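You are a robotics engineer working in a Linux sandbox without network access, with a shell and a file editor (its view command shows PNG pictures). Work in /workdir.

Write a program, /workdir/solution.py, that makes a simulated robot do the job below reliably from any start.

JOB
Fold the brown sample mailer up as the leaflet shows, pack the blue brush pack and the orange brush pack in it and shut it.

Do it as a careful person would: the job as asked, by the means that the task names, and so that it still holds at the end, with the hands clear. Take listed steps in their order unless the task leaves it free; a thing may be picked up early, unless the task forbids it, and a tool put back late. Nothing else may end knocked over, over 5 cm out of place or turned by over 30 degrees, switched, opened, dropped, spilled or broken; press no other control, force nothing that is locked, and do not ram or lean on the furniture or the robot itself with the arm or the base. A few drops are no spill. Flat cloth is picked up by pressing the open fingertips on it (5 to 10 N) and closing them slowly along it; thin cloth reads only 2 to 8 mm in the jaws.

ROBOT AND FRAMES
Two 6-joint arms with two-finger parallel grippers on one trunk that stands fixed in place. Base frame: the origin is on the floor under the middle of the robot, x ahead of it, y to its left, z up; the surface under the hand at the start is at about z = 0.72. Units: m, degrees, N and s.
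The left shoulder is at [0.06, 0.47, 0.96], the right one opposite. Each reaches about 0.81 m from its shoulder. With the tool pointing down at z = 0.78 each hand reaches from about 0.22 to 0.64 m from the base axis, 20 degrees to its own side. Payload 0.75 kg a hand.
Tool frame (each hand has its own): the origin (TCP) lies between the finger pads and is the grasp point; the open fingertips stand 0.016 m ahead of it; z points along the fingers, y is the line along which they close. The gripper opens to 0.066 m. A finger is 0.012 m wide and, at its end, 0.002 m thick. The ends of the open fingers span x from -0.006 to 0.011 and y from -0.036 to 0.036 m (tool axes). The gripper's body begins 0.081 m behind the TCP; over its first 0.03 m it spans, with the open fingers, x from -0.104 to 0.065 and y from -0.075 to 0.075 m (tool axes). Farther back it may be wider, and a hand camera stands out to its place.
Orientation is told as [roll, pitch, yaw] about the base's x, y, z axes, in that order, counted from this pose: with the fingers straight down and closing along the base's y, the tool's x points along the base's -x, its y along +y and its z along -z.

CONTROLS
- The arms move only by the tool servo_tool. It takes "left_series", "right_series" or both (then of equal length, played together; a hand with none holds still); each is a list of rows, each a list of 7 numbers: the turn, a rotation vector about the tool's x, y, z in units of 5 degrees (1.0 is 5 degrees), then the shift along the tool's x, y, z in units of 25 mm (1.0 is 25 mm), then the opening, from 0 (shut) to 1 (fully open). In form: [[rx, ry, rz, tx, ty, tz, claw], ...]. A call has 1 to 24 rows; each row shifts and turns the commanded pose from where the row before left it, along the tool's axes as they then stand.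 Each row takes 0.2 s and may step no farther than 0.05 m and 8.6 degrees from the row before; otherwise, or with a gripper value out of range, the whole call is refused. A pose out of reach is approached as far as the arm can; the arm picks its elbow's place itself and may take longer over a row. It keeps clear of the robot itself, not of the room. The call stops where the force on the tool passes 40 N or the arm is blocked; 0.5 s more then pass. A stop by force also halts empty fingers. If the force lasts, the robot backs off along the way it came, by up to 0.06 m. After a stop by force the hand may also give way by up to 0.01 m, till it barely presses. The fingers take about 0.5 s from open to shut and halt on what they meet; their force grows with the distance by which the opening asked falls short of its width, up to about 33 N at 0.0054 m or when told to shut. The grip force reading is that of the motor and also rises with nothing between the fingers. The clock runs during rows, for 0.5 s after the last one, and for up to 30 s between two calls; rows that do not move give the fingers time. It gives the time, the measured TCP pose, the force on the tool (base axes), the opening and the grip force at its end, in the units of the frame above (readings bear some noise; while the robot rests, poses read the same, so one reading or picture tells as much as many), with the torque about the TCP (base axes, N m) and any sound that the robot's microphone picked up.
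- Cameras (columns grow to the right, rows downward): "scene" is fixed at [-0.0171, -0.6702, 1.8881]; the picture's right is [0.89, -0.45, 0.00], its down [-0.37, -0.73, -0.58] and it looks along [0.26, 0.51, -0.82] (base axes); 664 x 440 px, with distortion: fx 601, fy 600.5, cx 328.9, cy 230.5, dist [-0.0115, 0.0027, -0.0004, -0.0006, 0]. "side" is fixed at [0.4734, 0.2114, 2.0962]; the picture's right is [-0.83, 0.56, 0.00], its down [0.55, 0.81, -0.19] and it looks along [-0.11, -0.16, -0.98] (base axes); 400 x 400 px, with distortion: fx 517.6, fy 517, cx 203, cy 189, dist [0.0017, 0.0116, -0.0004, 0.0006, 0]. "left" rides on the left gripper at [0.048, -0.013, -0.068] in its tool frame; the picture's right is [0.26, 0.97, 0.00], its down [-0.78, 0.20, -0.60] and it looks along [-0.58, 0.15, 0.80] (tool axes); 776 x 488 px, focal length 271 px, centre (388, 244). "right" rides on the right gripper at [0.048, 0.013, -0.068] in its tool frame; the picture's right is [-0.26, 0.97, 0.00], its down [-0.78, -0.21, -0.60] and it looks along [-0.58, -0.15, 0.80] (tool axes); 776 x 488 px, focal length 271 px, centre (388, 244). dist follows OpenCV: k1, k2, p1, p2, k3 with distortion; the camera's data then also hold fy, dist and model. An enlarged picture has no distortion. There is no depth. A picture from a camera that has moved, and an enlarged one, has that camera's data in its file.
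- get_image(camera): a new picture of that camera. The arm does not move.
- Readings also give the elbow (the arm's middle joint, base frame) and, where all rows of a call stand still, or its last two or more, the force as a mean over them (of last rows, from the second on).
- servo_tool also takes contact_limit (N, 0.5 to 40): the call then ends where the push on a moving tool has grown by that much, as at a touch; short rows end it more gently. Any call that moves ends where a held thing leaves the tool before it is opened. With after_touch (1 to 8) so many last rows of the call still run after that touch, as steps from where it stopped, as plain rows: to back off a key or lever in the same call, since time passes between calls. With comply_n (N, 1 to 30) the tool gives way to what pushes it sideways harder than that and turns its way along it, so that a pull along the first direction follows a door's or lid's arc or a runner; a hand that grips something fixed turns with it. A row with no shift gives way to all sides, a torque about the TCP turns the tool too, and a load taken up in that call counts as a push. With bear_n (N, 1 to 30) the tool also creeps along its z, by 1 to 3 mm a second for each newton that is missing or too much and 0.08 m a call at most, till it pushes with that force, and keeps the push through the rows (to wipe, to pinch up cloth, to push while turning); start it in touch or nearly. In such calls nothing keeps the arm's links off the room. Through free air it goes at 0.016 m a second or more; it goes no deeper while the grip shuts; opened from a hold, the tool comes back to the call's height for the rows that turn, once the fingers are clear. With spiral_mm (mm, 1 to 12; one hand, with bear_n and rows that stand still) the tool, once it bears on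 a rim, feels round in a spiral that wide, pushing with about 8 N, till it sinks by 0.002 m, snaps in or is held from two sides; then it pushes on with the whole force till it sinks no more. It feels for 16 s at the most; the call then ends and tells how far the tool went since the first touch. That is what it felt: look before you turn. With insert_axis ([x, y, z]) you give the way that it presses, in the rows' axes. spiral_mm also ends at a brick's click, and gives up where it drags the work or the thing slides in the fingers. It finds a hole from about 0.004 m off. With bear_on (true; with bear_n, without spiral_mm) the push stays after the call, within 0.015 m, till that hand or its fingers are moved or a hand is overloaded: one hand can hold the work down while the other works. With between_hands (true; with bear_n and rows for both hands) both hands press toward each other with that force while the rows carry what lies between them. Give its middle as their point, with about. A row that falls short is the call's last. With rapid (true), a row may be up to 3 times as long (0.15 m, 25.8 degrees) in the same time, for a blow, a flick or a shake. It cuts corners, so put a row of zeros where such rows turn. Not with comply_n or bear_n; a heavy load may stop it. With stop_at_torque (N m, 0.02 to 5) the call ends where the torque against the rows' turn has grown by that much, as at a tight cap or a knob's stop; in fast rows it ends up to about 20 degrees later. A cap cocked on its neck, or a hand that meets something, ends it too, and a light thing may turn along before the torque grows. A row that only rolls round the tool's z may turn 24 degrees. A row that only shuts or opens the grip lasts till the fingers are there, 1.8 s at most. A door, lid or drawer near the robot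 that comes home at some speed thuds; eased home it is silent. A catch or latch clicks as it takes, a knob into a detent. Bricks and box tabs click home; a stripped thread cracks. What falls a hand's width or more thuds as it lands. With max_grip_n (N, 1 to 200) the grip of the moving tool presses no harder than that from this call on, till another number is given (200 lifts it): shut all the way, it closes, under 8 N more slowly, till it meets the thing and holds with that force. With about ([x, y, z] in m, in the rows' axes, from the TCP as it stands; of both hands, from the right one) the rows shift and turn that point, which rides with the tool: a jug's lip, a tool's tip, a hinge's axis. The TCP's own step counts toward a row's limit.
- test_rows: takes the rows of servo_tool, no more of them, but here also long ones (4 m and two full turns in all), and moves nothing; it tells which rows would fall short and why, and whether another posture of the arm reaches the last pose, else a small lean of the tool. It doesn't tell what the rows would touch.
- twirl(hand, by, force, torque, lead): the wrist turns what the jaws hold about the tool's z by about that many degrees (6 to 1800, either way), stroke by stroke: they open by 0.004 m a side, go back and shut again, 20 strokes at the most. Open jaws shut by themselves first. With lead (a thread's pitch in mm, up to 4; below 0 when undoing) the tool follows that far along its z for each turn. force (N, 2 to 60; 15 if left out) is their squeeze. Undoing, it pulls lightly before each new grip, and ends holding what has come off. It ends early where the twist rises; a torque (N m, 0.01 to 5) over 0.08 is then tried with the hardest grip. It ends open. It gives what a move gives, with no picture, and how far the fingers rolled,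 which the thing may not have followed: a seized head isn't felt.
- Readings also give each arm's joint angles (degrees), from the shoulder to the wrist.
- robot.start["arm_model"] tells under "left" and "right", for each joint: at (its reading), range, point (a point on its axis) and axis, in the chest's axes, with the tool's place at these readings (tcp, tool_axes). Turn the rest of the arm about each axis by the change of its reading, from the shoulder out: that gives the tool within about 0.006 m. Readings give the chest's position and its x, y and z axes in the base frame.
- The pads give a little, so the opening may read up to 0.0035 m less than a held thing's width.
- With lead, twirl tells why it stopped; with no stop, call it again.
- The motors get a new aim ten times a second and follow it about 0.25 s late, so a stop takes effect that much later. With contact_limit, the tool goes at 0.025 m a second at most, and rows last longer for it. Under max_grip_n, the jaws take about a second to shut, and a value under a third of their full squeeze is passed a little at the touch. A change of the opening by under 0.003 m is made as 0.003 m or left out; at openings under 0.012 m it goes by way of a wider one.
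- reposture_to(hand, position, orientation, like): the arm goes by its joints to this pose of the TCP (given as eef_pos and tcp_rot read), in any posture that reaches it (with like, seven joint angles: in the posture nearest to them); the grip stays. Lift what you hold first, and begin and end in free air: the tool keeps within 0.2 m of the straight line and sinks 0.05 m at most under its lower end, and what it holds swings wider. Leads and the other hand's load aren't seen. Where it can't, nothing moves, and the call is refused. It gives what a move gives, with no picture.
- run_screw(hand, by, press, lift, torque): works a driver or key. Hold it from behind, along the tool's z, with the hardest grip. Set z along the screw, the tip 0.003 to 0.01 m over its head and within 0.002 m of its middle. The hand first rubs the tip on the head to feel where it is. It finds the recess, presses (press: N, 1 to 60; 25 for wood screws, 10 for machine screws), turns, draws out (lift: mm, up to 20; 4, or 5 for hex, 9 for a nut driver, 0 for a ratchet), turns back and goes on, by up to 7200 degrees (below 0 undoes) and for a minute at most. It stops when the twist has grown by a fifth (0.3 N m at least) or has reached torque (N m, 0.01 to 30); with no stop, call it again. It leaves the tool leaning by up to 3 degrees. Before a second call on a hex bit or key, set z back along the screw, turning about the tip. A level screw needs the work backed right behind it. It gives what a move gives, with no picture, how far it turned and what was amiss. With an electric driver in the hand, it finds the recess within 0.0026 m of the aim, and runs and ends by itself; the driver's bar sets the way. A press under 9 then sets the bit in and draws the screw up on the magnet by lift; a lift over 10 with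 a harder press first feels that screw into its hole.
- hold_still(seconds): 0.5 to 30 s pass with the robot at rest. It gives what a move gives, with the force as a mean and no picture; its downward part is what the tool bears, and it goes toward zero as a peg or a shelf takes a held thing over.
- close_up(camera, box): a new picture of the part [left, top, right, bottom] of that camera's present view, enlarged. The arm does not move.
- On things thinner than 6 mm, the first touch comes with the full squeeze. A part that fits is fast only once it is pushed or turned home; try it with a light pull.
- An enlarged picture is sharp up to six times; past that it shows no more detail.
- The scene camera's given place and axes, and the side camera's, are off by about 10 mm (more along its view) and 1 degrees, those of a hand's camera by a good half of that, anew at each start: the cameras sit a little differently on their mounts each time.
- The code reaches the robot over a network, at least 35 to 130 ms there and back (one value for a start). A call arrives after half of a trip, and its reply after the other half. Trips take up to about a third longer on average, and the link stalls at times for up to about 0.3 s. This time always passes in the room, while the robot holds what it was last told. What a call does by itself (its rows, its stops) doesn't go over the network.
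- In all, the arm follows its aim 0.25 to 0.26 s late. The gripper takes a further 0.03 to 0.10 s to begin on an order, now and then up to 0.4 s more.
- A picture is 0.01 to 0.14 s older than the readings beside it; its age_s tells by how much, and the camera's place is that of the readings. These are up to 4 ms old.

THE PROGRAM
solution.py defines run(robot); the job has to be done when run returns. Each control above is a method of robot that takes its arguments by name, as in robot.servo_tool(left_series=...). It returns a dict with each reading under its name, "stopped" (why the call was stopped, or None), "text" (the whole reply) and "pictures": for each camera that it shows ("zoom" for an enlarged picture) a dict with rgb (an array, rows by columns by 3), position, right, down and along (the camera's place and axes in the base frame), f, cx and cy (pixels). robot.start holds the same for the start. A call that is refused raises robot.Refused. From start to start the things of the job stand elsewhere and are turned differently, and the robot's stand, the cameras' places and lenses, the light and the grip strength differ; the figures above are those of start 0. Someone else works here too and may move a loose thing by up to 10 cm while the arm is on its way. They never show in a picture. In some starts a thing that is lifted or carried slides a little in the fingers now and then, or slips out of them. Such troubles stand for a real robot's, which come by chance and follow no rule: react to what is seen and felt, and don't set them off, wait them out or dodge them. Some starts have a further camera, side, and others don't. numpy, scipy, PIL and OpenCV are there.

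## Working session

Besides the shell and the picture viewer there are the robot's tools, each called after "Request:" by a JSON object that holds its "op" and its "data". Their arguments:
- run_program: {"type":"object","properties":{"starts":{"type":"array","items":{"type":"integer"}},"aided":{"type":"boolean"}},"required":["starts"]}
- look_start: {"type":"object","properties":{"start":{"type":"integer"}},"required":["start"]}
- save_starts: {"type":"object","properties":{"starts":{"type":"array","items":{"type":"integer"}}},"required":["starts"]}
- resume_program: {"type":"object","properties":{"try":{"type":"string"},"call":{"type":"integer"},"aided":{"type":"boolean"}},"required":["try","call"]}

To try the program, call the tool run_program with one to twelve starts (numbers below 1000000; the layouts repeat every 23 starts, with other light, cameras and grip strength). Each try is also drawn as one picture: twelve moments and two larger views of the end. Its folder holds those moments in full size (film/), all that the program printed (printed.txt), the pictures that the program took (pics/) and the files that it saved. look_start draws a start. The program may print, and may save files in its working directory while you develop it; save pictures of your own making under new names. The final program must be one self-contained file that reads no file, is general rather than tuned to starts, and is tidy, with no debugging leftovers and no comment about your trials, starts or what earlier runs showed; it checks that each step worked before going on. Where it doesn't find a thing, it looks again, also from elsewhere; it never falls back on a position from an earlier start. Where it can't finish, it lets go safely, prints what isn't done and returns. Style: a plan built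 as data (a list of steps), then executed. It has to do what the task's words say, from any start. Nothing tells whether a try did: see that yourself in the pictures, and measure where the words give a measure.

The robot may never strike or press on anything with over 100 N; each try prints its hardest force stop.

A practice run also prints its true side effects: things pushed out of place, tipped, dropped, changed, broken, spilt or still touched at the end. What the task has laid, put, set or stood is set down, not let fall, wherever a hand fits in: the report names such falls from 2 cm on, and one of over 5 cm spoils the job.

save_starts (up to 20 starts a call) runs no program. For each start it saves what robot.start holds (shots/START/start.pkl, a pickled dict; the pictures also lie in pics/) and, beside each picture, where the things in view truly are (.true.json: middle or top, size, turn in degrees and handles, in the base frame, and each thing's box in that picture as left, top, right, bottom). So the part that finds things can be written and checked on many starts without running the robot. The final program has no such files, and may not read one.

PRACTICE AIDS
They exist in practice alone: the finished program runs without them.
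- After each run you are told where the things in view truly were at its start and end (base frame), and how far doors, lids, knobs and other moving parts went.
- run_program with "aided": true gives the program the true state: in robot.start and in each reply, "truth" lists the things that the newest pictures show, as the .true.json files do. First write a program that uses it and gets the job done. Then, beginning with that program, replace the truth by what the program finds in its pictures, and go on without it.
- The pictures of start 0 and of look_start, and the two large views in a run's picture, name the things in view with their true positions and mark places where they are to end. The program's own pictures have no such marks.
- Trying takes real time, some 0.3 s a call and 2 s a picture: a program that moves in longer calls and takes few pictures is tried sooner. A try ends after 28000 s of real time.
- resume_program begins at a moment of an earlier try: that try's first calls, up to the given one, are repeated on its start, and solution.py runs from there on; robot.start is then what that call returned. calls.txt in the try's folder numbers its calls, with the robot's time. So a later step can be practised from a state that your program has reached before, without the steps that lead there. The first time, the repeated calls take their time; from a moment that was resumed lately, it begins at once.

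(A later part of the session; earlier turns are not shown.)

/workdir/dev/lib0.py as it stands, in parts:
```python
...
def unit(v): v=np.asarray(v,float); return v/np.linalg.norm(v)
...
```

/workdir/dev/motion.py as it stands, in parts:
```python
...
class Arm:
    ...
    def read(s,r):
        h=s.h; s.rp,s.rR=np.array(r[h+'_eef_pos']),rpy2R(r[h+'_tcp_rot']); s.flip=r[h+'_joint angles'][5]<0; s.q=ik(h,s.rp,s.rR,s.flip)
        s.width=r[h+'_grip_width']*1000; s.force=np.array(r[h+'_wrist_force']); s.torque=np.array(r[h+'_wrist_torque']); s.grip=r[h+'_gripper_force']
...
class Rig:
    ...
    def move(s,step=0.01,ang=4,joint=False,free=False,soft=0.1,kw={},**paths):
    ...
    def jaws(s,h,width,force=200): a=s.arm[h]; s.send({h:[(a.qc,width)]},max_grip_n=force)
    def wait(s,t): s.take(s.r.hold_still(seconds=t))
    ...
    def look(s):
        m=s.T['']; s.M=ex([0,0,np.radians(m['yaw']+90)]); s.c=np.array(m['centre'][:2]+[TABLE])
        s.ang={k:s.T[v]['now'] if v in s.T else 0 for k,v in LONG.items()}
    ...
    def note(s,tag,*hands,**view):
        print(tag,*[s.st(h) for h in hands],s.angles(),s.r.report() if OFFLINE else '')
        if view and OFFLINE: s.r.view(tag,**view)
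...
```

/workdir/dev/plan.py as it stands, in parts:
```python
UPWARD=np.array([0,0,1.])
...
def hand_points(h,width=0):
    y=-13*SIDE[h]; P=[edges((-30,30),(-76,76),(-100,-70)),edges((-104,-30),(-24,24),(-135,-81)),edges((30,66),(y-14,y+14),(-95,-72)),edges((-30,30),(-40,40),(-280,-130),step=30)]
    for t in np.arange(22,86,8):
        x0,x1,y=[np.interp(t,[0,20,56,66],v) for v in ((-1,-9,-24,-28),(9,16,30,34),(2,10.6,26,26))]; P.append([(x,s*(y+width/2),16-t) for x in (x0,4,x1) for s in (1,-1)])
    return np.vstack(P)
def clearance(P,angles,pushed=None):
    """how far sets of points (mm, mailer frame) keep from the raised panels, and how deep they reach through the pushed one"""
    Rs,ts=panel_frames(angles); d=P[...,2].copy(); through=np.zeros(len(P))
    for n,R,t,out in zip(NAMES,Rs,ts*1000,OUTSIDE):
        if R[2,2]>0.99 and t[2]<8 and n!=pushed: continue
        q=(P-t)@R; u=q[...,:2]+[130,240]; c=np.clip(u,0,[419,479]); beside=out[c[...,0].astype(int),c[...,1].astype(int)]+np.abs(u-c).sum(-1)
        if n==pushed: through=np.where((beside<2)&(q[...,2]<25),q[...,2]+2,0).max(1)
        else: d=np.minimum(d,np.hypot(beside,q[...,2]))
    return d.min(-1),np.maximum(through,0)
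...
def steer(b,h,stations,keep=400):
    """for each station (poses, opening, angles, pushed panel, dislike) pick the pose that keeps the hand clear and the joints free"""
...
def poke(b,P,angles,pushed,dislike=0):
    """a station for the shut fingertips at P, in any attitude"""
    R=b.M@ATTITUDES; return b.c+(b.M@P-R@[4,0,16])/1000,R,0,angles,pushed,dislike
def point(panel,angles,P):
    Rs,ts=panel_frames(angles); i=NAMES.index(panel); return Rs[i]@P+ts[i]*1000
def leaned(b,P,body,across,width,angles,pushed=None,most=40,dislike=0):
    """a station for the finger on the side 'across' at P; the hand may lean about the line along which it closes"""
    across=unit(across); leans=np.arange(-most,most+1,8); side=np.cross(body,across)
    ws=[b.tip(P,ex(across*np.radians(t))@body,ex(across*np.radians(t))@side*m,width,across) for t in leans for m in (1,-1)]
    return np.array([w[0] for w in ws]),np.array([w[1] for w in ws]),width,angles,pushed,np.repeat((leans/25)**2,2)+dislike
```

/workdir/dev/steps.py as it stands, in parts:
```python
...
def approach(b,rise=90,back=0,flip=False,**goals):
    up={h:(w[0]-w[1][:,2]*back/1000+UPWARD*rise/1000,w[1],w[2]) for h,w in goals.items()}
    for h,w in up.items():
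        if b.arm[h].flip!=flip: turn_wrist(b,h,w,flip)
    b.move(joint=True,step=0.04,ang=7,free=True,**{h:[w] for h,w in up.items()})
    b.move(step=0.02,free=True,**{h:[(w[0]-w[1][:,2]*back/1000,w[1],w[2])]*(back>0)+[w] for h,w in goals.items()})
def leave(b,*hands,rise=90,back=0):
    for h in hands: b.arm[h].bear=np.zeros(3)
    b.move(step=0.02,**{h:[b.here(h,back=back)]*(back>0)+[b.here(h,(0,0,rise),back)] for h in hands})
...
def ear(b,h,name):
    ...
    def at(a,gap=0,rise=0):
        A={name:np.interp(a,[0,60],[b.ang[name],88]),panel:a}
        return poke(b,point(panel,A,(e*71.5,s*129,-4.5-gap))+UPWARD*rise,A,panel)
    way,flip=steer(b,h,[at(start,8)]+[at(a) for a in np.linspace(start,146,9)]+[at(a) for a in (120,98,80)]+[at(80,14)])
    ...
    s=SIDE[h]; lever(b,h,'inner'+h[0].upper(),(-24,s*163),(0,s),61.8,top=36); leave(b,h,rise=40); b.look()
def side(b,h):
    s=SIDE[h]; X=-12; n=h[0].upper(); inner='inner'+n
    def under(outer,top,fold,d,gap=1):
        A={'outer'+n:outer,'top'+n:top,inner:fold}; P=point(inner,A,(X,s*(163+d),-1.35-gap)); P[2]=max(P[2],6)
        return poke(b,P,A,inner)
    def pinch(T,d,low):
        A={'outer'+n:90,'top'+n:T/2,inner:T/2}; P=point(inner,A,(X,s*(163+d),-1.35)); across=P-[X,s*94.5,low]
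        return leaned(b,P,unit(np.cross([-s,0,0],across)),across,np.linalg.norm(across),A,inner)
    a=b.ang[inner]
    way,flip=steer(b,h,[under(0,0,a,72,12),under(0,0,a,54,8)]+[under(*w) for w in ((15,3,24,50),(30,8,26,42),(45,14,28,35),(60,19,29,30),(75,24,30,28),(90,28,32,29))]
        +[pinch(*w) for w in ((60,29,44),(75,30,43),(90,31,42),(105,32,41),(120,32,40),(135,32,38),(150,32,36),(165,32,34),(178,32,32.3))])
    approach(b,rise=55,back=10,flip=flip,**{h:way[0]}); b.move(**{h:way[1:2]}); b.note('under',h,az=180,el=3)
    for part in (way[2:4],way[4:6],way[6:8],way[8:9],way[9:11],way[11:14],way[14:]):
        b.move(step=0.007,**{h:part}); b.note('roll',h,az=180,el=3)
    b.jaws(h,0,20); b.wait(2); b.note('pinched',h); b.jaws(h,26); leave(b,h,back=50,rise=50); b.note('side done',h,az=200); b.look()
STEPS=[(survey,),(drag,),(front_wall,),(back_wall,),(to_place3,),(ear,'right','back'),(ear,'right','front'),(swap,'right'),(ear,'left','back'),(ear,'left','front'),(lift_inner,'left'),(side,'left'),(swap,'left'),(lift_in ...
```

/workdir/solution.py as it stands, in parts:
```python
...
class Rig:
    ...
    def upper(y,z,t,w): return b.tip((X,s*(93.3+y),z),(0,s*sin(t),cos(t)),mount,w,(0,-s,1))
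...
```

View /workdir/pics/m.png

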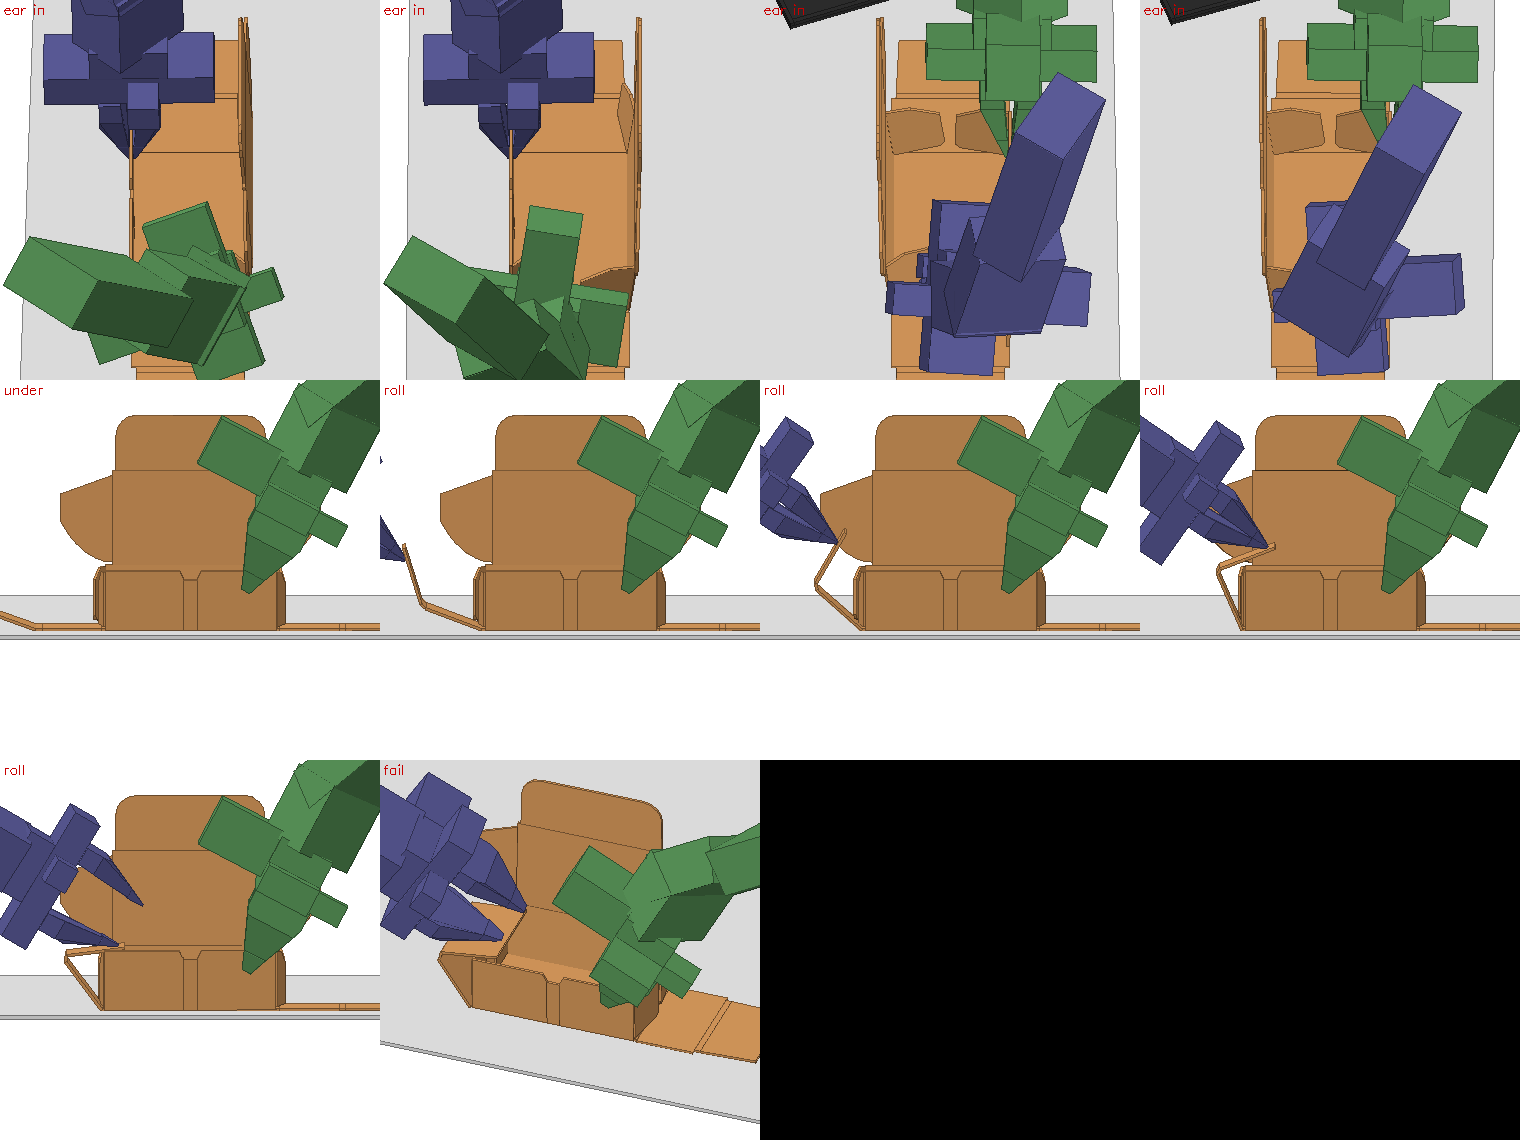

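```bash
cd /workdir/dev; python3 - <<'E'
s=open('plan.py').read()
s=s.replace("def clearance(P,angles,pushed=None):","def clearance(P,angles,pushed=()):").replace("if R[2,2]>0.99 and t[2]<8 and n!=pushed: continue","if R[2,2]>0.99 and t[2]<8 and n not in pushed: continue")
s=s.replace("""        if n==pushed: through=np.where((beside<2)&(q[...,2]<25),q[...,2]+2,0).max(1)
        else: d=np.minimum(d,np.hypot(beside,q[...,2]))""","""        if n in pushed: through=np.maximum(through,np.where((beside<2)&(q[...,2]<12),q[...,2]+2,0).max(1))
        else: d=np.minimum(d,np.hypot(beside,q[...,2])+np.where(np.arange(P.shape[1])<nearest,spare,0))""")
s=s.replace("def clearance(P,angles,pushed=()):","def clearance(P,angles,pushed=(),nearest=24,spare=5):")
s=s.replace("    for t in np.arange(22,86,8):","    for t in np.arange(78,21,-8):").replace("P.append([(x,s*(y+width/2),16-t) for x in (x0,4,x1) for s in (1,-1)])","P.insert(0,[(x,s*(y+width/2),16-t) for x in (x0,4,x1) for s in (1,-1)])")
s=s.replace("angles,pushed=None,most","angles,pushed=(),most")
open('plan.py','w').write(s)
s=open('steps.py').read()
s=s.replace("+UPWARD*rise,A,panel)","+UPWARD*rise,A,[panel])")
a=s.index('def side(b'); z=s.index('STEPS=')
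s=s[:a]+'''def side(b,h):
    s=SIDE[h]; X=-12; n=h[0].upper(); chain=[k+n for k in ('outer','top','inner')]; a=b.ang[chain[2]]
    def under(panel,r,gap,*angles):
        A=dict(zip(chain,angles)); P=point(chain[panel],A,(X,s*r,-1.35-gap)); P[2]=max(P[2],7)
        return poke(b,P,A,chain)
    def pinch(T,d,low):
        A=dict(zip(chain,(90,T/2,T/2))); P=point(chain[2],A,(X,s*(163+d),-1.35)); across=P-[X,s*94.5,low]
        return leaned(b,P,unit(np.cross([-s,0,0],across)),across,np.linalg.norm(across),A,chain)
    lift=[under(2,238,12,0,0,a),under(2,214,2,0,0,a+6),under(2,215,1,14,4,a+8),under(2,217,1,28,10,a+10),under(2,219,1,44,18,a+12)]
    again=[under(2,219,10,26,11,a+4),under(2,200,24,20,8,a),under(2,168,16,20,8,a)]
    up=[under(0,151,1,k,12,a+4) for k in (24,45,68,91)]
    roll=[pinch(*w) for w in ((30,18,62),(60,27,52),(90,31,44),(105,32,41),(120,32,40),(135,32,38),(150,32,36),(165,32,34),(178,32,32.3))]
    way,flip=steer(b,h,lift+again+up+roll)
    approach(b,rise=55,back=10,flip=flip,**{h:way[0]})
    for i,k in ((1,2),(2,5),(5,8),(8,9),(9,12),(12,13),(13,15),(15,17),(17,19),(19,21)):
        b.move(step=0.008,**{h:way[i:k]}); b.note('roll%d'%k,h,az=180,el=3,at=(0,s*80,60),half=0.16)
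    b.jaws(h,0,20); b.wait(2); b.note('pinched',h); b.jaws(h,26); leave(b,h,back=50,rise=50); b.note('side done',h,az=200); b.look()
'''+s[z:]
open('steps.py','w').write(s)
E
python3 drv.py 12 11 15 | cut -c1-190
```

```text
== 11 side left t=333 calls=132
   steer 77 True [24, 31, 61, 79, 54, 75, 35, 17, 25, 23, 19, 24, 25, 23, 23, 22, 20, 14, 9, 10, 8] (32,90,-78) (48,94,-77) (56,86,-70) (56,101,-8) (69,116,22) (42,143,17) (33,169,4)
roll2 l[ -6 222  20] F[-1 20  8] w0 topL=-1 innerL=25 |m [ 2 -2] -1 t0 R.tipp>front:38 R.tipm>front:33 L.tipm>innerL:20
roll5 l[-12 141 107] F[0 1 0] w0 outerL=35 topL=26 innerL=34 |m [ 1 -1] -0 t0 R.tipp>front:39 R.tipm>front:36 L.tipm>innerL:21 L.tipp>innerL:1
roll8 l[-12 175  18] F[0 0 0] w0 outerL=-0 topL=4 innerL=13 |m [1 0] -0 t0 R.tipp>front:36 R.tipm>front:33 L.tipp>innerL:1 L.finp>innerL:1
roll9 l[-12 147  23] F[0 0 0] w0 outerL=3 topL=8 innerL=17 |m [0 0] -0 t0 R.tipp>front:35 R.tipm>front:31 L.finp>innerL:1
roll12 l[-11  96  62] F[-2  5 10] w0 outerL=-0 topL=20 innerL=49 |m [0 0] -0 t0 R.tipp>front:35 R.tipm>front:31 L.finp>innerL:0 L.rail>innerL:10
roll13 l[-11  90  75] F[0 1 1] w27 outerL=3 topL=31 innerL=41 |m [0 0] -0 t0 R.tipp>front:35 R.tipm>front:31 L.rail>innerL:10
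roll15 l[-12  76  57] F[0 0 0] w45 fearL=87 outerL=9 topL=16 innerL=24 |m [0 0] -0 t0 R.tipp>front:37 R.tipm>front:33 L.rail>innerL:1 L.tipp>fearL:5 L.finp>innerL:1
roll17 l[-12  77  47] F[0 0 0] w38  |m [1 0] -0 t0 R.tipp>front:37 R.tipm>front:33 L.tipp>fearL:1
roll19 l[-12  82  38] F[0 0 0] w25 fearL=85 |m [1 0] -0 t0 R.tipp>front:35 R.tipm>front:32 L.tipp>fearL:0 L.finm>front:1
roll21 l[-13  91  32] F[0 0 0] w10 fearL=84 |m [0 0] 0 t0 L.finm>front:0 R.tipp>front:35 R.tipm>front:32 L.tipp>fearL:0
pinched l[-12  90  32] F[-1  0  1] w3 fearL=90 |m [1 0] -0 t0 R.tipp>front:36 R.tipm>front:34 L.tipp>fearL:20 L.tipm>fearL:24
side done l[-32  90 128] F[0 0 0] w26 fearL=83 |m [0 0] 0 t0 R.tipp>front:35 R.tipm>front:34
== 12 swap left t=379 calls=150
front gripped l[-55  57  45] F[0 0 0] w3 front=81 |m [ 2 -1] 0 t1 R.tipp>front:0 R.finm>fearR:1 L.tipp>front:39 L.tipm>front:41
== 13 lift_inner right t=403 calls=160
   steer 51 False [25, 21, 20, 11, 7, 1] (2,-90,-180) (20,66,178)
pressed [0.  1.3 2.6] [  0.  -64.6   0.1] r[ -24 -195    1] F[ 1  0 15] w66 front=88 |m [0 0] -0 t0 L.tipp>front:33 L.tipm>front:33 R.tipm>topR:4 R.tipp>table:11
bite [-0.1 -2.1  2.3] [ -0.1 -61.5   0.1] r[ -24 -195    1] F[-1 -4 20] w59 topR=-2 innerR=3 |m [0 0] 0 t0 L.tipp>front:33 L.tipm>front:33 R.tipp>table:6 R.tipp>innerR:15 R.tipm>innerR:11
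rolled [ 15.6 -15.8  25.7] [ 13.2 -43.5  45.3] r[ -10 -193   36] F[ 3 -9 25] w34 fearR=75 topR=-0 innerR=45 |m [0 0] 1 t0 L.tipp>front:37 L.tipm>front:35 R.tipp>innerR:18 R.tipm>innerR:16 R.
let go r[ -12 -180   72] F[0 0 0] w66 fearR=79 innerR=23 |m [0 0] 0 t0 L.tipp>front:35 L.tipm>front:34 R.rail>front:8 R.rail>fearR:10 R.tipp>innerR:18
== 14 side right t=425 calls=169
   steer 122 False [16, 21, 54, 67, 45, 76, 37, 17, 16, 22, 20, 19, 23, 12, 14, 10, 14, 15, 14, 10, 8] (56,-72,94) (56,-72,94) (56,-72,64) (56,-86,13) (67,-81,7) (29,-106,-4) (25,-165,-3)
roll2 r[  -6 -219   22] F[ -2 -17   7] w0 topR=-2 innerR=26 |m [2 3] 1 t0 L.tipp>front:37 L.tipm>front:34 R.tipm>innerR:19 R.tipp>innerR:1
roll5 r[ -12 -137  107] F[0 0 0] w0 outerR=8 topR=10 innerR=23 |m [1 2] 0 t0 L.tipp>front:37 L.tipm>front:36 R.tipp>innerR:0 R.tipm>innerR:19
roll8 r[ -12 -175   19] F[0 0 0] w0 outerR=-0 topR=1 innerR=15 |m [1 1] 0 t0 L.tipp>front:33 L.tipm>front:34 R.tipm>innerR:0 R.finm>innerR:0
roll9 r[ -12 -147   23] F[0 0 0] w0 outerR=2 topR=6 innerR=20 |m [1 1] 0 t0 L.tipp>front:33 L.tipm>front:33 R.finm>innerR:1
roll12 r[ -8 -95  64] F[ 0 -3  4] w0 outerR=-0 topR=25 innerR=45 |m [1 1] 0 t0 L.tipp>front:35 L.tipm>front:35 R.finm>innerR:0 R.rail>innerR:7
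roll13 r[ -9 -90  76] F[ 1 -1  1] w27 outerR=1 topR=29 innerR=40 |m [1 1] 0 t0 L.tipp>front:35 L.tipm>front:34 R.rail>innerR:5
roll15 r[ -8 -72  68] F[1 0 6] w45 fearR=88 outerR=8 topR=15 innerR=25 |m [1 1] 0 t0 L.tipp>front:34 L.tipm>front:36 R.rail>innerR:2 R.tipm>fearR:7
roll17 r[ -7 -70  61] F[-1 -1 10] w37 fearR=90 |m [1 1] 0 t0 L.tipp>front:33 L.tipm>front:36 R.tipm>fearR:9
roll19 r[ -7 -74  56] F[ 0 -1 12] w25 fearR=92 |m [1 1] 0 t0 L.tipp>front:34 L.tipm>front:36 R.tipm>fearR:11
roll21 r[ -6 -82  53] F[ 0 -1 16] w10 fearR=91 |m [1 1] 0 t0 L.tipp>front:34 L.tipm>front:34 R.tipm>fearR:14
pinched r[ -7 -82  53] F[ 0 -1 16] w0 fearR=99 |m [0 1] 0 t0 L.tipp>front:34 L.tipm>front:34 R.tipm>fearR:14 R.tipp>fearR:4
side done r[-32 -90 128] F[0 0 0] w26 fearR=79 |m [0 1] -0 t0 L.tipp>front:35 L.tipm>front:34 R.tipm>fearR:17
```

View /workdir/pics/m.png

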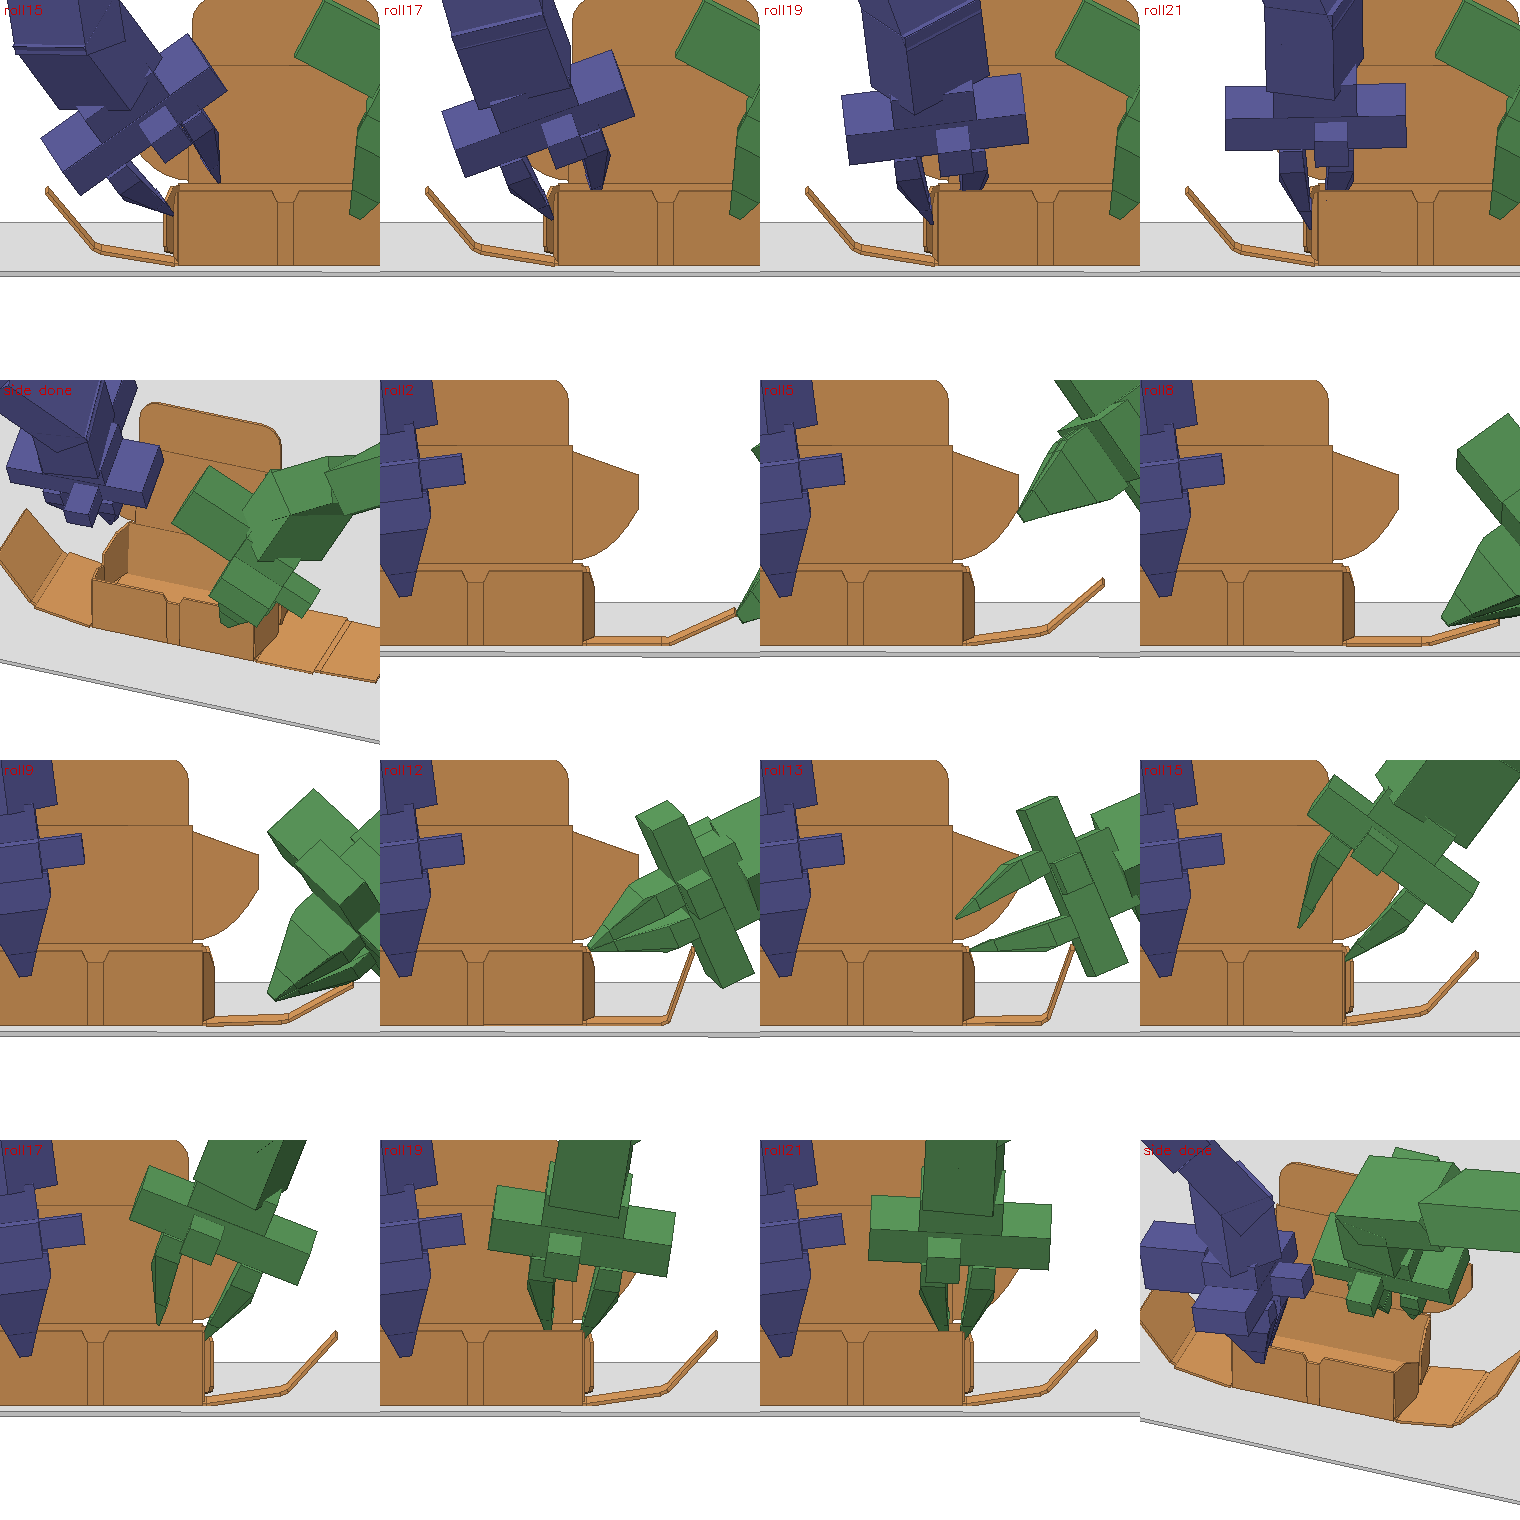

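```bash
cd /workdir; ls; ls dev; wc -l dev/*.py; ls runs | tail -50
```

```text
dev
pics
runs
shots
show.py
solution.py
start0
CAL.pkl
all.sh
cal.pkl
cals.py
clr.py
drv.py
e1.py
e10.py
e11.py
e12.py
e13.py
e2.py
e20.py
e3.py
e4.py
e5.py
e6.py
e7.py
e8.py
e9.py
flatfit.py
g.py
geo.py
go.py
kin.py
last.sh
lay.json
lay.py
lay2.py
lay3.py
lib0.py
lib1.py
mk.sh
model.py
mont.py
motion.py
plan.py
rect.py
rect2.py
region.py
rem.py
sim.py
steps.py
t.py
t2.py
t3.py
t4.py
t5.py
t6.py
top.py
true_poses.npy
x1.py
     1 dev/cals.py
    37 dev/clr.py
    21 dev/drv.py
    17 dev/e1.py
    22 dev/e10.py
    15 dev/e11.py
    29 dev/e12.py
    30 dev/e13.py
    19 dev/e2.py
     8 dev/e20.py
    13 dev/e3.py
    14 dev/e4.py
     6 dev/e5.py
    29 dev/e6.py
    18 dev/e7.py
    16 dev/e8.py
    23 dev/e9.py
    42 dev/flatfit.py
    17 dev/g.py
    33 dev/geo.py
     7 dev/go.py
    25 dev/kin.py
    22 dev/lay.py
    22 dev/lay2.py
    28 dev/lay3.py
    53 dev/lib0.py
    30 dev/lib1.py
    66 dev/model.py
    12 dev/mont.py
   146 dev/motion.py
    67 dev/plan.py
    20 dev/rect.py
    48 dev/rect2.py
    29 dev/region.py
    23 dev/rem.py
   176 dev/sim.py
   169 dev/steps.py
    21 dev/t.py
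    20 dev/t2.py
    21 dev/t3.py
    16 dev/t4.py
    12 dev/t5.py
    11 dev/t6.py
    10 dev/top.py
    15 dev/x1.py
  1479 total
002_start0
003_start0
004_start14
005_start14
006_start0
007_start0
008_start0
009_start10
010_start12
010_start5
011_start5
012_start5
013_start12
014_start12
015_start12
015_start5
016_start12
017_start12
018_start12
019_start12
020_start12
021_start12
022_start12
023_start12
024_start12
025_start12
026_start12
027_start12
028_start12
029_start12
030_start12
031_start12
032_start12
033_start12
034_start12
035_start12
036_start12
037_start12
038_start12
```

```bash
cd /workdir/dev; cat lib0.py kin.py model.py cals.py
```

```text
import numpy as np, json, pickle, cv2
from scipy.spatial.transform import Rotation as Rot
from PIL import Image
np.set_printoptions(precision=4,suppress=True,linewidth=160)
R0=np.diag([-1.,1.,-1.])
def rpy2R(r): return Rot.from_euler('xyz',r,degrees=True).as_matrix()@R0
def R2rpy(R): return Rot.from_matrix(R@R0).as_euler('xyz',degrees=True)
def rv(R): return Rot.from_matrix(R).as_rotvec()
def ex(v): return Rot.from_rotvec(v).as_matrix()
def unit(v): v=np.asarray(v,float); return v/np.linalg.norm(v)
def odd(r):
    for l in r['text'].split('\n'):
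        if not l.startswith(('left_','right_','clock','chest','left joints allow','right joints allow')): print('  !',l)
class Bot:
    def __init__(s,robot):
        s.r=robot; s.last=robot.start; s.cmd={}; s.claw={}
        for h in ('left','right'):
            s.cmd[h]=s.pose(h); s.claw[h]=min(1,s.last[h+'_grip_width']/0.066)
    def pose(s,h): return np.array(s.last[h+'_eef_pos']),rpy2R(s.last[h+'_tcp_rot'])
    def rows(s,h,wps,step=0.03,ang=7):
        p,R=s.cmd[h]; c=s.claw[h]; out=[]
        for w in wps:
            p1=p if w[0] is None else np.array(w[0],float); R1=R if w[1] is None else w[1]; c1=c if len(w)<3 or w[2] is None else w[2]
            d=rv(R.T@R1); n=int(max(1,np.ceil(np.linalg.norm(p1-p)/step),np.ceil(np.degrees(np.linalg.norm(d))/ang)))
            dp=(p1-p)/n
            for i in range(n):
                out.append(list(np.degrees(d/n)/5)+list(R.T@dp/0.025)+[c1]); R=R@ex(d/n); p=p+dp
            c=c1
        s.cmd[h]=(p,R); s.claw[h]=c
        return out
    def go(s,left=None,right=None,step=0.03,ang=7,**kw):
        ser={h:s.rows(h,w,step,ang) for h,w in (('left',left),('right',right)) if w}
        n=max(len(v) for v in ser.values())
        for h,v in ser.items(): v+= [[0]*6+[v[-1][6]]]*(n-len(v))
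        for i in range(0,n,24):
            s.last=s.r.servo_tool(**{h+'_series':[[float(x) for x in r] for r in v[i:i+24]] for h,v in ser.items()},**kw)
            odd(s.last)
            if 'out of reach' in s.last['text']: raise RuntimeError('short')
            if s.last['stopped']: break
        return s.last
    def err(s,h):
        p,R=s.pose(h); pc,Rc=s.cmd[h]
        return 'err mm %s deg %s F %s'%(np.round((p-pc)*1000,1),np.round(np.degrees(rv(R@Rc.T)),1),s.last[h+'_wrist_force'])
def proj(pic,P):
    d=np.asarray(P)-pic['position']; z=d@pic['along']
    return np.stack([pic['cx']+pic['f']*(d@pic['right'])/z,pic['cy']+pic['f']*(d@pic['down'])/z],-1)
def zoom_at(robot,cam,P,half):
    pic=robot.start['pictures'][cam]; u=proj(pic,P); h,w=pic['rgb'].shape[:2]
    r=half*pic['f']/((P-pic['position'])@pic['along']); ry=r*h/w
    cx=np.clip(u[0],r,w-r); cy=np.clip(u[1],ry,h-ry)
    return robot.close_up(camera=cam,box=[int(cx-r),int(cy-ry),int(cx+r),int(cy+ry)])
def frame(z,y):
    z=unit(z); y=unit(y-z*(np.dot(y,z))); return np.stack([np.cross(y,z),y,z],1)
UP,FORE,HAND=np.hypot(.3,.06),.3,.1997
BEND=np.degrees(np.arctan2(.06,.3))
def ik(h,p,R,flip=False):
    """joint angles (6) as read, for the wrist-down posture; None if out of reach"""
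    sg=1 if h=='left' else -1
    w=np.asarray(p)-HAND*R[:,2]-[.06,.47*sg,.96]
    az=np.arctan2(w[1],w[0]); r=np.hypot(w[0],w[1]); d=np.hypot(r,w[2])
    c=(d*d-UP*UP-FORE*FORE)/(2*UP*FORE)
    if abs(c)>1: return None
    e=np.arccos(c); a=np.arctan2(r,w[2])-np.arctan2(FORE*np.sin(e),UP+FORE*np.cos(e))
    F=ex([0,0,az])@ex([0,a+e,0])   # z along the forearm
    Q=F.T@R
    q6=np.arccos(np.clip(Q[2,2],-1,1)); q5=np.arctan2(Q[1,2],Q[0,2]); q7=np.arctan2(Q[2,1],-Q[2,0])
    if flip: q5,q6,q7=q5-np.sign(q5)*np.pi,-q6,q7-np.sign(q7)*np.pi
    return np.array([-sg*np.degrees(az),np.degrees(a)-BEND,np.degrees(e)+BEND,-sg*np.degrees(q5),np.degrees(q6),-np.degrees(q7)*sg])
def fk(h,q,full=False):
    sg=1 if h=='left' else -1; a=np.radians(q); p=np.array([.06,.47*sg,.96]); R=np.eye(3); J=[]
    for ax,ang,off in (((0,0,-sg),a[0],(0,0,0)),((0,1,0),a[1],(.06,0,.3)),((0,1,0),a[2],(0,0,.3)),((0,0,-sg),a[3],(0,0,0)),((0,1,0),a[4],(0,0,HAND)),((0,0,-sg),a[5],(0,0,0))):
        J.append((p,R@ax)); R=R@ex(np.array(ax)*ang); p=p+R@off
    return (p,R,J) if full else (p,R)
def gravity(h,q):
    """torque of gravity about each joint"""
    p,R,J=fk(h,q,True); sh,el,wr=J[1][0],J[2][0],J[4][0]
    mass=[(0.79,sh+(el-sh)*0.68,1),(0.32,el+(wr-el)*0.35,2),(0.41,el+(wr-el)*0.84,3),(0.115,wr+R[:,2]*0.047,4),(0.6,p+R@[-0.012,0,-0.095],5)]
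    return np.array([sum(m*np.cross(c-o,[0,0,-9.81])@ax for m,c,k in mass if k>=j) for j,(o,ax) in enumerate(J)])
from scipy.ndimage import map_coordinates, gaussian_filter1d
THICK=0.0027
def _mirror(half): return half+[(x,-y) for x,y in half[::-1]]
def _panels():
    """name -> (parent, hinge point, hinge axis, outline); mm, on the flat blank"""
    P={'floor':(None,(0,0),(0,1),_mirror([(-51.5,93.3),(51.5,93.3)])),
       'front':('floor',(-51.5,0),(0,1),_mirror([(-51.5,90),(-113.9,90),(-113.9,11.5),(-108,10),(-103.5,4.5)])),
       'back':('floor',(51.5,0),(0,-1),_mirror([(51.5,90),(114.5,90)])),
       'lid':('back',(114.5,0),(0,-1),_mirror([(114.5,82),(214.1,82)])),
       'tuck':('lid',(214.1,0),(0,-1),_mirror([(214.1,78.6),(251,78.6),(259,77),(265.5,72.5),(270.3,66),(272,58)]))}
    for n,s in (('L',1),('R',-1)):
        def add(name,parent,y,pts): P[name+n]=(parent,(0,s*y),(s,0),[(a,s*b) for a,b in pts])
        ear=[(54.8,90),(54.8,134),(58.8,138),(96.5,138),(111,113),(112.6,90)]
        add('fear','front',90,[(-a,b) for a,b in ear]); add('bear','back',90,ear)
        add('wing','lid',82,[(117.5,82),(118.5,91),(122,101),(128,111),(136,119.5),(147,128.5),(160,137),(189.3,137),(209,82)])
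        add('outer','floor',93.3,[(-52.9,93.3),(52.9,93.3),(52.9,156.3),(-52.9,156.3)])
        add('top','outer'+n,156.3,[(-48.8,156.3),(48.8,156.3),(48.6,163),(-48.6,163)])
        add('inner','top'+n,163,[(-48.6,163),(48.6,163),(46,224.8),(10,224.8),(8.5,227.8),(-8.5,227.8),(-10,224.8),(-46,224.8)])
    return P
PANELS=_panels(); NAMES=list(PANELS); HINGES=NAMES[1:]
def rot(axis,a):
    x,y,z=axis; K=np.array([[0,-z,y],[z,0,-x],[-y,x,0.]]); return np.eye(3)+np.sin(a)*K+(1-np.cos(a))*K@K
def panel_frames(ang):
    """rotation and shift that take each panel's flat points (mid plane z=0) to the mailer's frame"""
    Rs,ts={},{}
    for n,(par,h,ax,_) in PANELS.items():
        if par is None: Rs[n],ts[n]=np.eye(3),np.array([0,0,THICK/2]); continue
        r=rot((*ax,0),np.radians(ang.get(n,0))); h=np.array([*h,0])/1000
        Rs[n]=Rs[par]@r; ts[n]=ts[par]+Rs[par]@(h-r@h)
    return np.array([Rs[n] for n in NAMES]),np.array([ts[n] for n in NAMES])
def _samples(step=5.):
    S=[]; masks=np.zeros((len(NAMES),420,480),np.uint8)
    for i,n in enumerate(NAMES):
        poly=np.array(PANELS[n][3],float)
        cv2.fillPoly(masks[i],[np.round((poly[:,::-1]+[240,130])*16).astype(np.int32)],1,shift=4)
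        sgn=np.sign(np.sum(poly[:,0]*np.roll(poly[:,1],-1)-poly[:,1]*np.roll(poly[:,0],-1)))
        loops=[(poly,sgn)]
        if n=='floor': loops+=[(np.array([(-10.9,s*87.7-2.1),(10.9,s*87.7-2.1),(10.9,s*87.7+2.1),(-10.9,s*87.7+2.1)]),-1) for s in (1,-1)]
        for pl,sg in loops:
            for a,b in zip(pl,np.roll(pl,-1,0)):
                L=np.linalg.norm(b-a); d=(b-a)/L; k=max(1,int(round(L/step)))
                for u in (np.arange(k)+.5)/k:
                    p=a+u*(b-a); hinge=-1
                    for j,m in enumerate(NAMES):
                        par,h,ax,o=PANELS[m]
                        if par and (m==n or par==n) and abs(d@ax)>.999 and abs((p-h)@[ax[1],ax[0]])<.2 and sg==sgn and pl is poly:
                            along=np.array(o)@ax
                            if along.min()<p@ax<along.max(): hinge=j
                    S.append((i,*p,*d,sg*d[1],-sg*d[0],hinge))
    S=np.array(S); z=np.zeros((len(S),1))
    return S[:,0].astype(int),np.hstack([S[:,1:3]/1000,z]),np.hstack([S[:,3:5],z]),np.hstack([S[:,5:7],z]),S[:,7].astype(int),masks
S_PANEL,S_POINT,S_DIR,S_OUT,S_HINGE,MASKS=_samples()
def hidden(P,eye,Rs,ts,own,slack=0.002):
    """which points are hidden from the eye by a panel"""
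    out=np.zeros(len(P),bool); far=np.linalg.norm(P-eye,axis=1)
    for i in range(len(NAMES)):
        e=(eye-ts[i])@Rs[i]; q=(P-ts[i])@Rs[i]
        with np.errstate(all='ignore'): u=e[2]/(e[2]-q[:,2])
        ok=(u>0)&((1-u)*far>slack)&(own!=i)
        h=np.round((e+np.where(ok,u,0)[:,None]*(q-e))[:,:2]*1000+[130,240]).astype(int)
        ok&=(h>=0).all(1)&(h<[420,480]).all(1)
        out[ok]|=MASKS[i,h[ok,0],h[ok,1]]>0
    return out
def brownness(rgb):
    g=cv2.GaussianBlur(rgb.astype(np.float32),(0,0),0.7)
    return g
CALS={(12, 'left'): [0.64291, -0.44892, 0.71352, -0.03708, -1.92841, 3.8656, 0.00476, -0.00387, -0.00184, 0.00107, 0.00089, 0.00836], (12, 'right'): [-0.45535, -0.17394, 0.36214, 1.06087, 0.12699, -4.70003, 0.00423, -0.00906, -0.00199, -0.00729, -0.00011, -0.00015], (5, 'left'): [-1.65361, -0.60588, 0.71905, 4.22791, 0.03518, -1.44491, 0.00488, -0.00478, 0.00103, -0.00382, -0.0012, 0.00452], (5, 'right'): [0.03326, -0.1796, 0.1668, 0.66021, -0.24314, -0.78544, -0.00452, 0.00409, -0.00042, 0.01063, 0.00093, -0.01477]}
```

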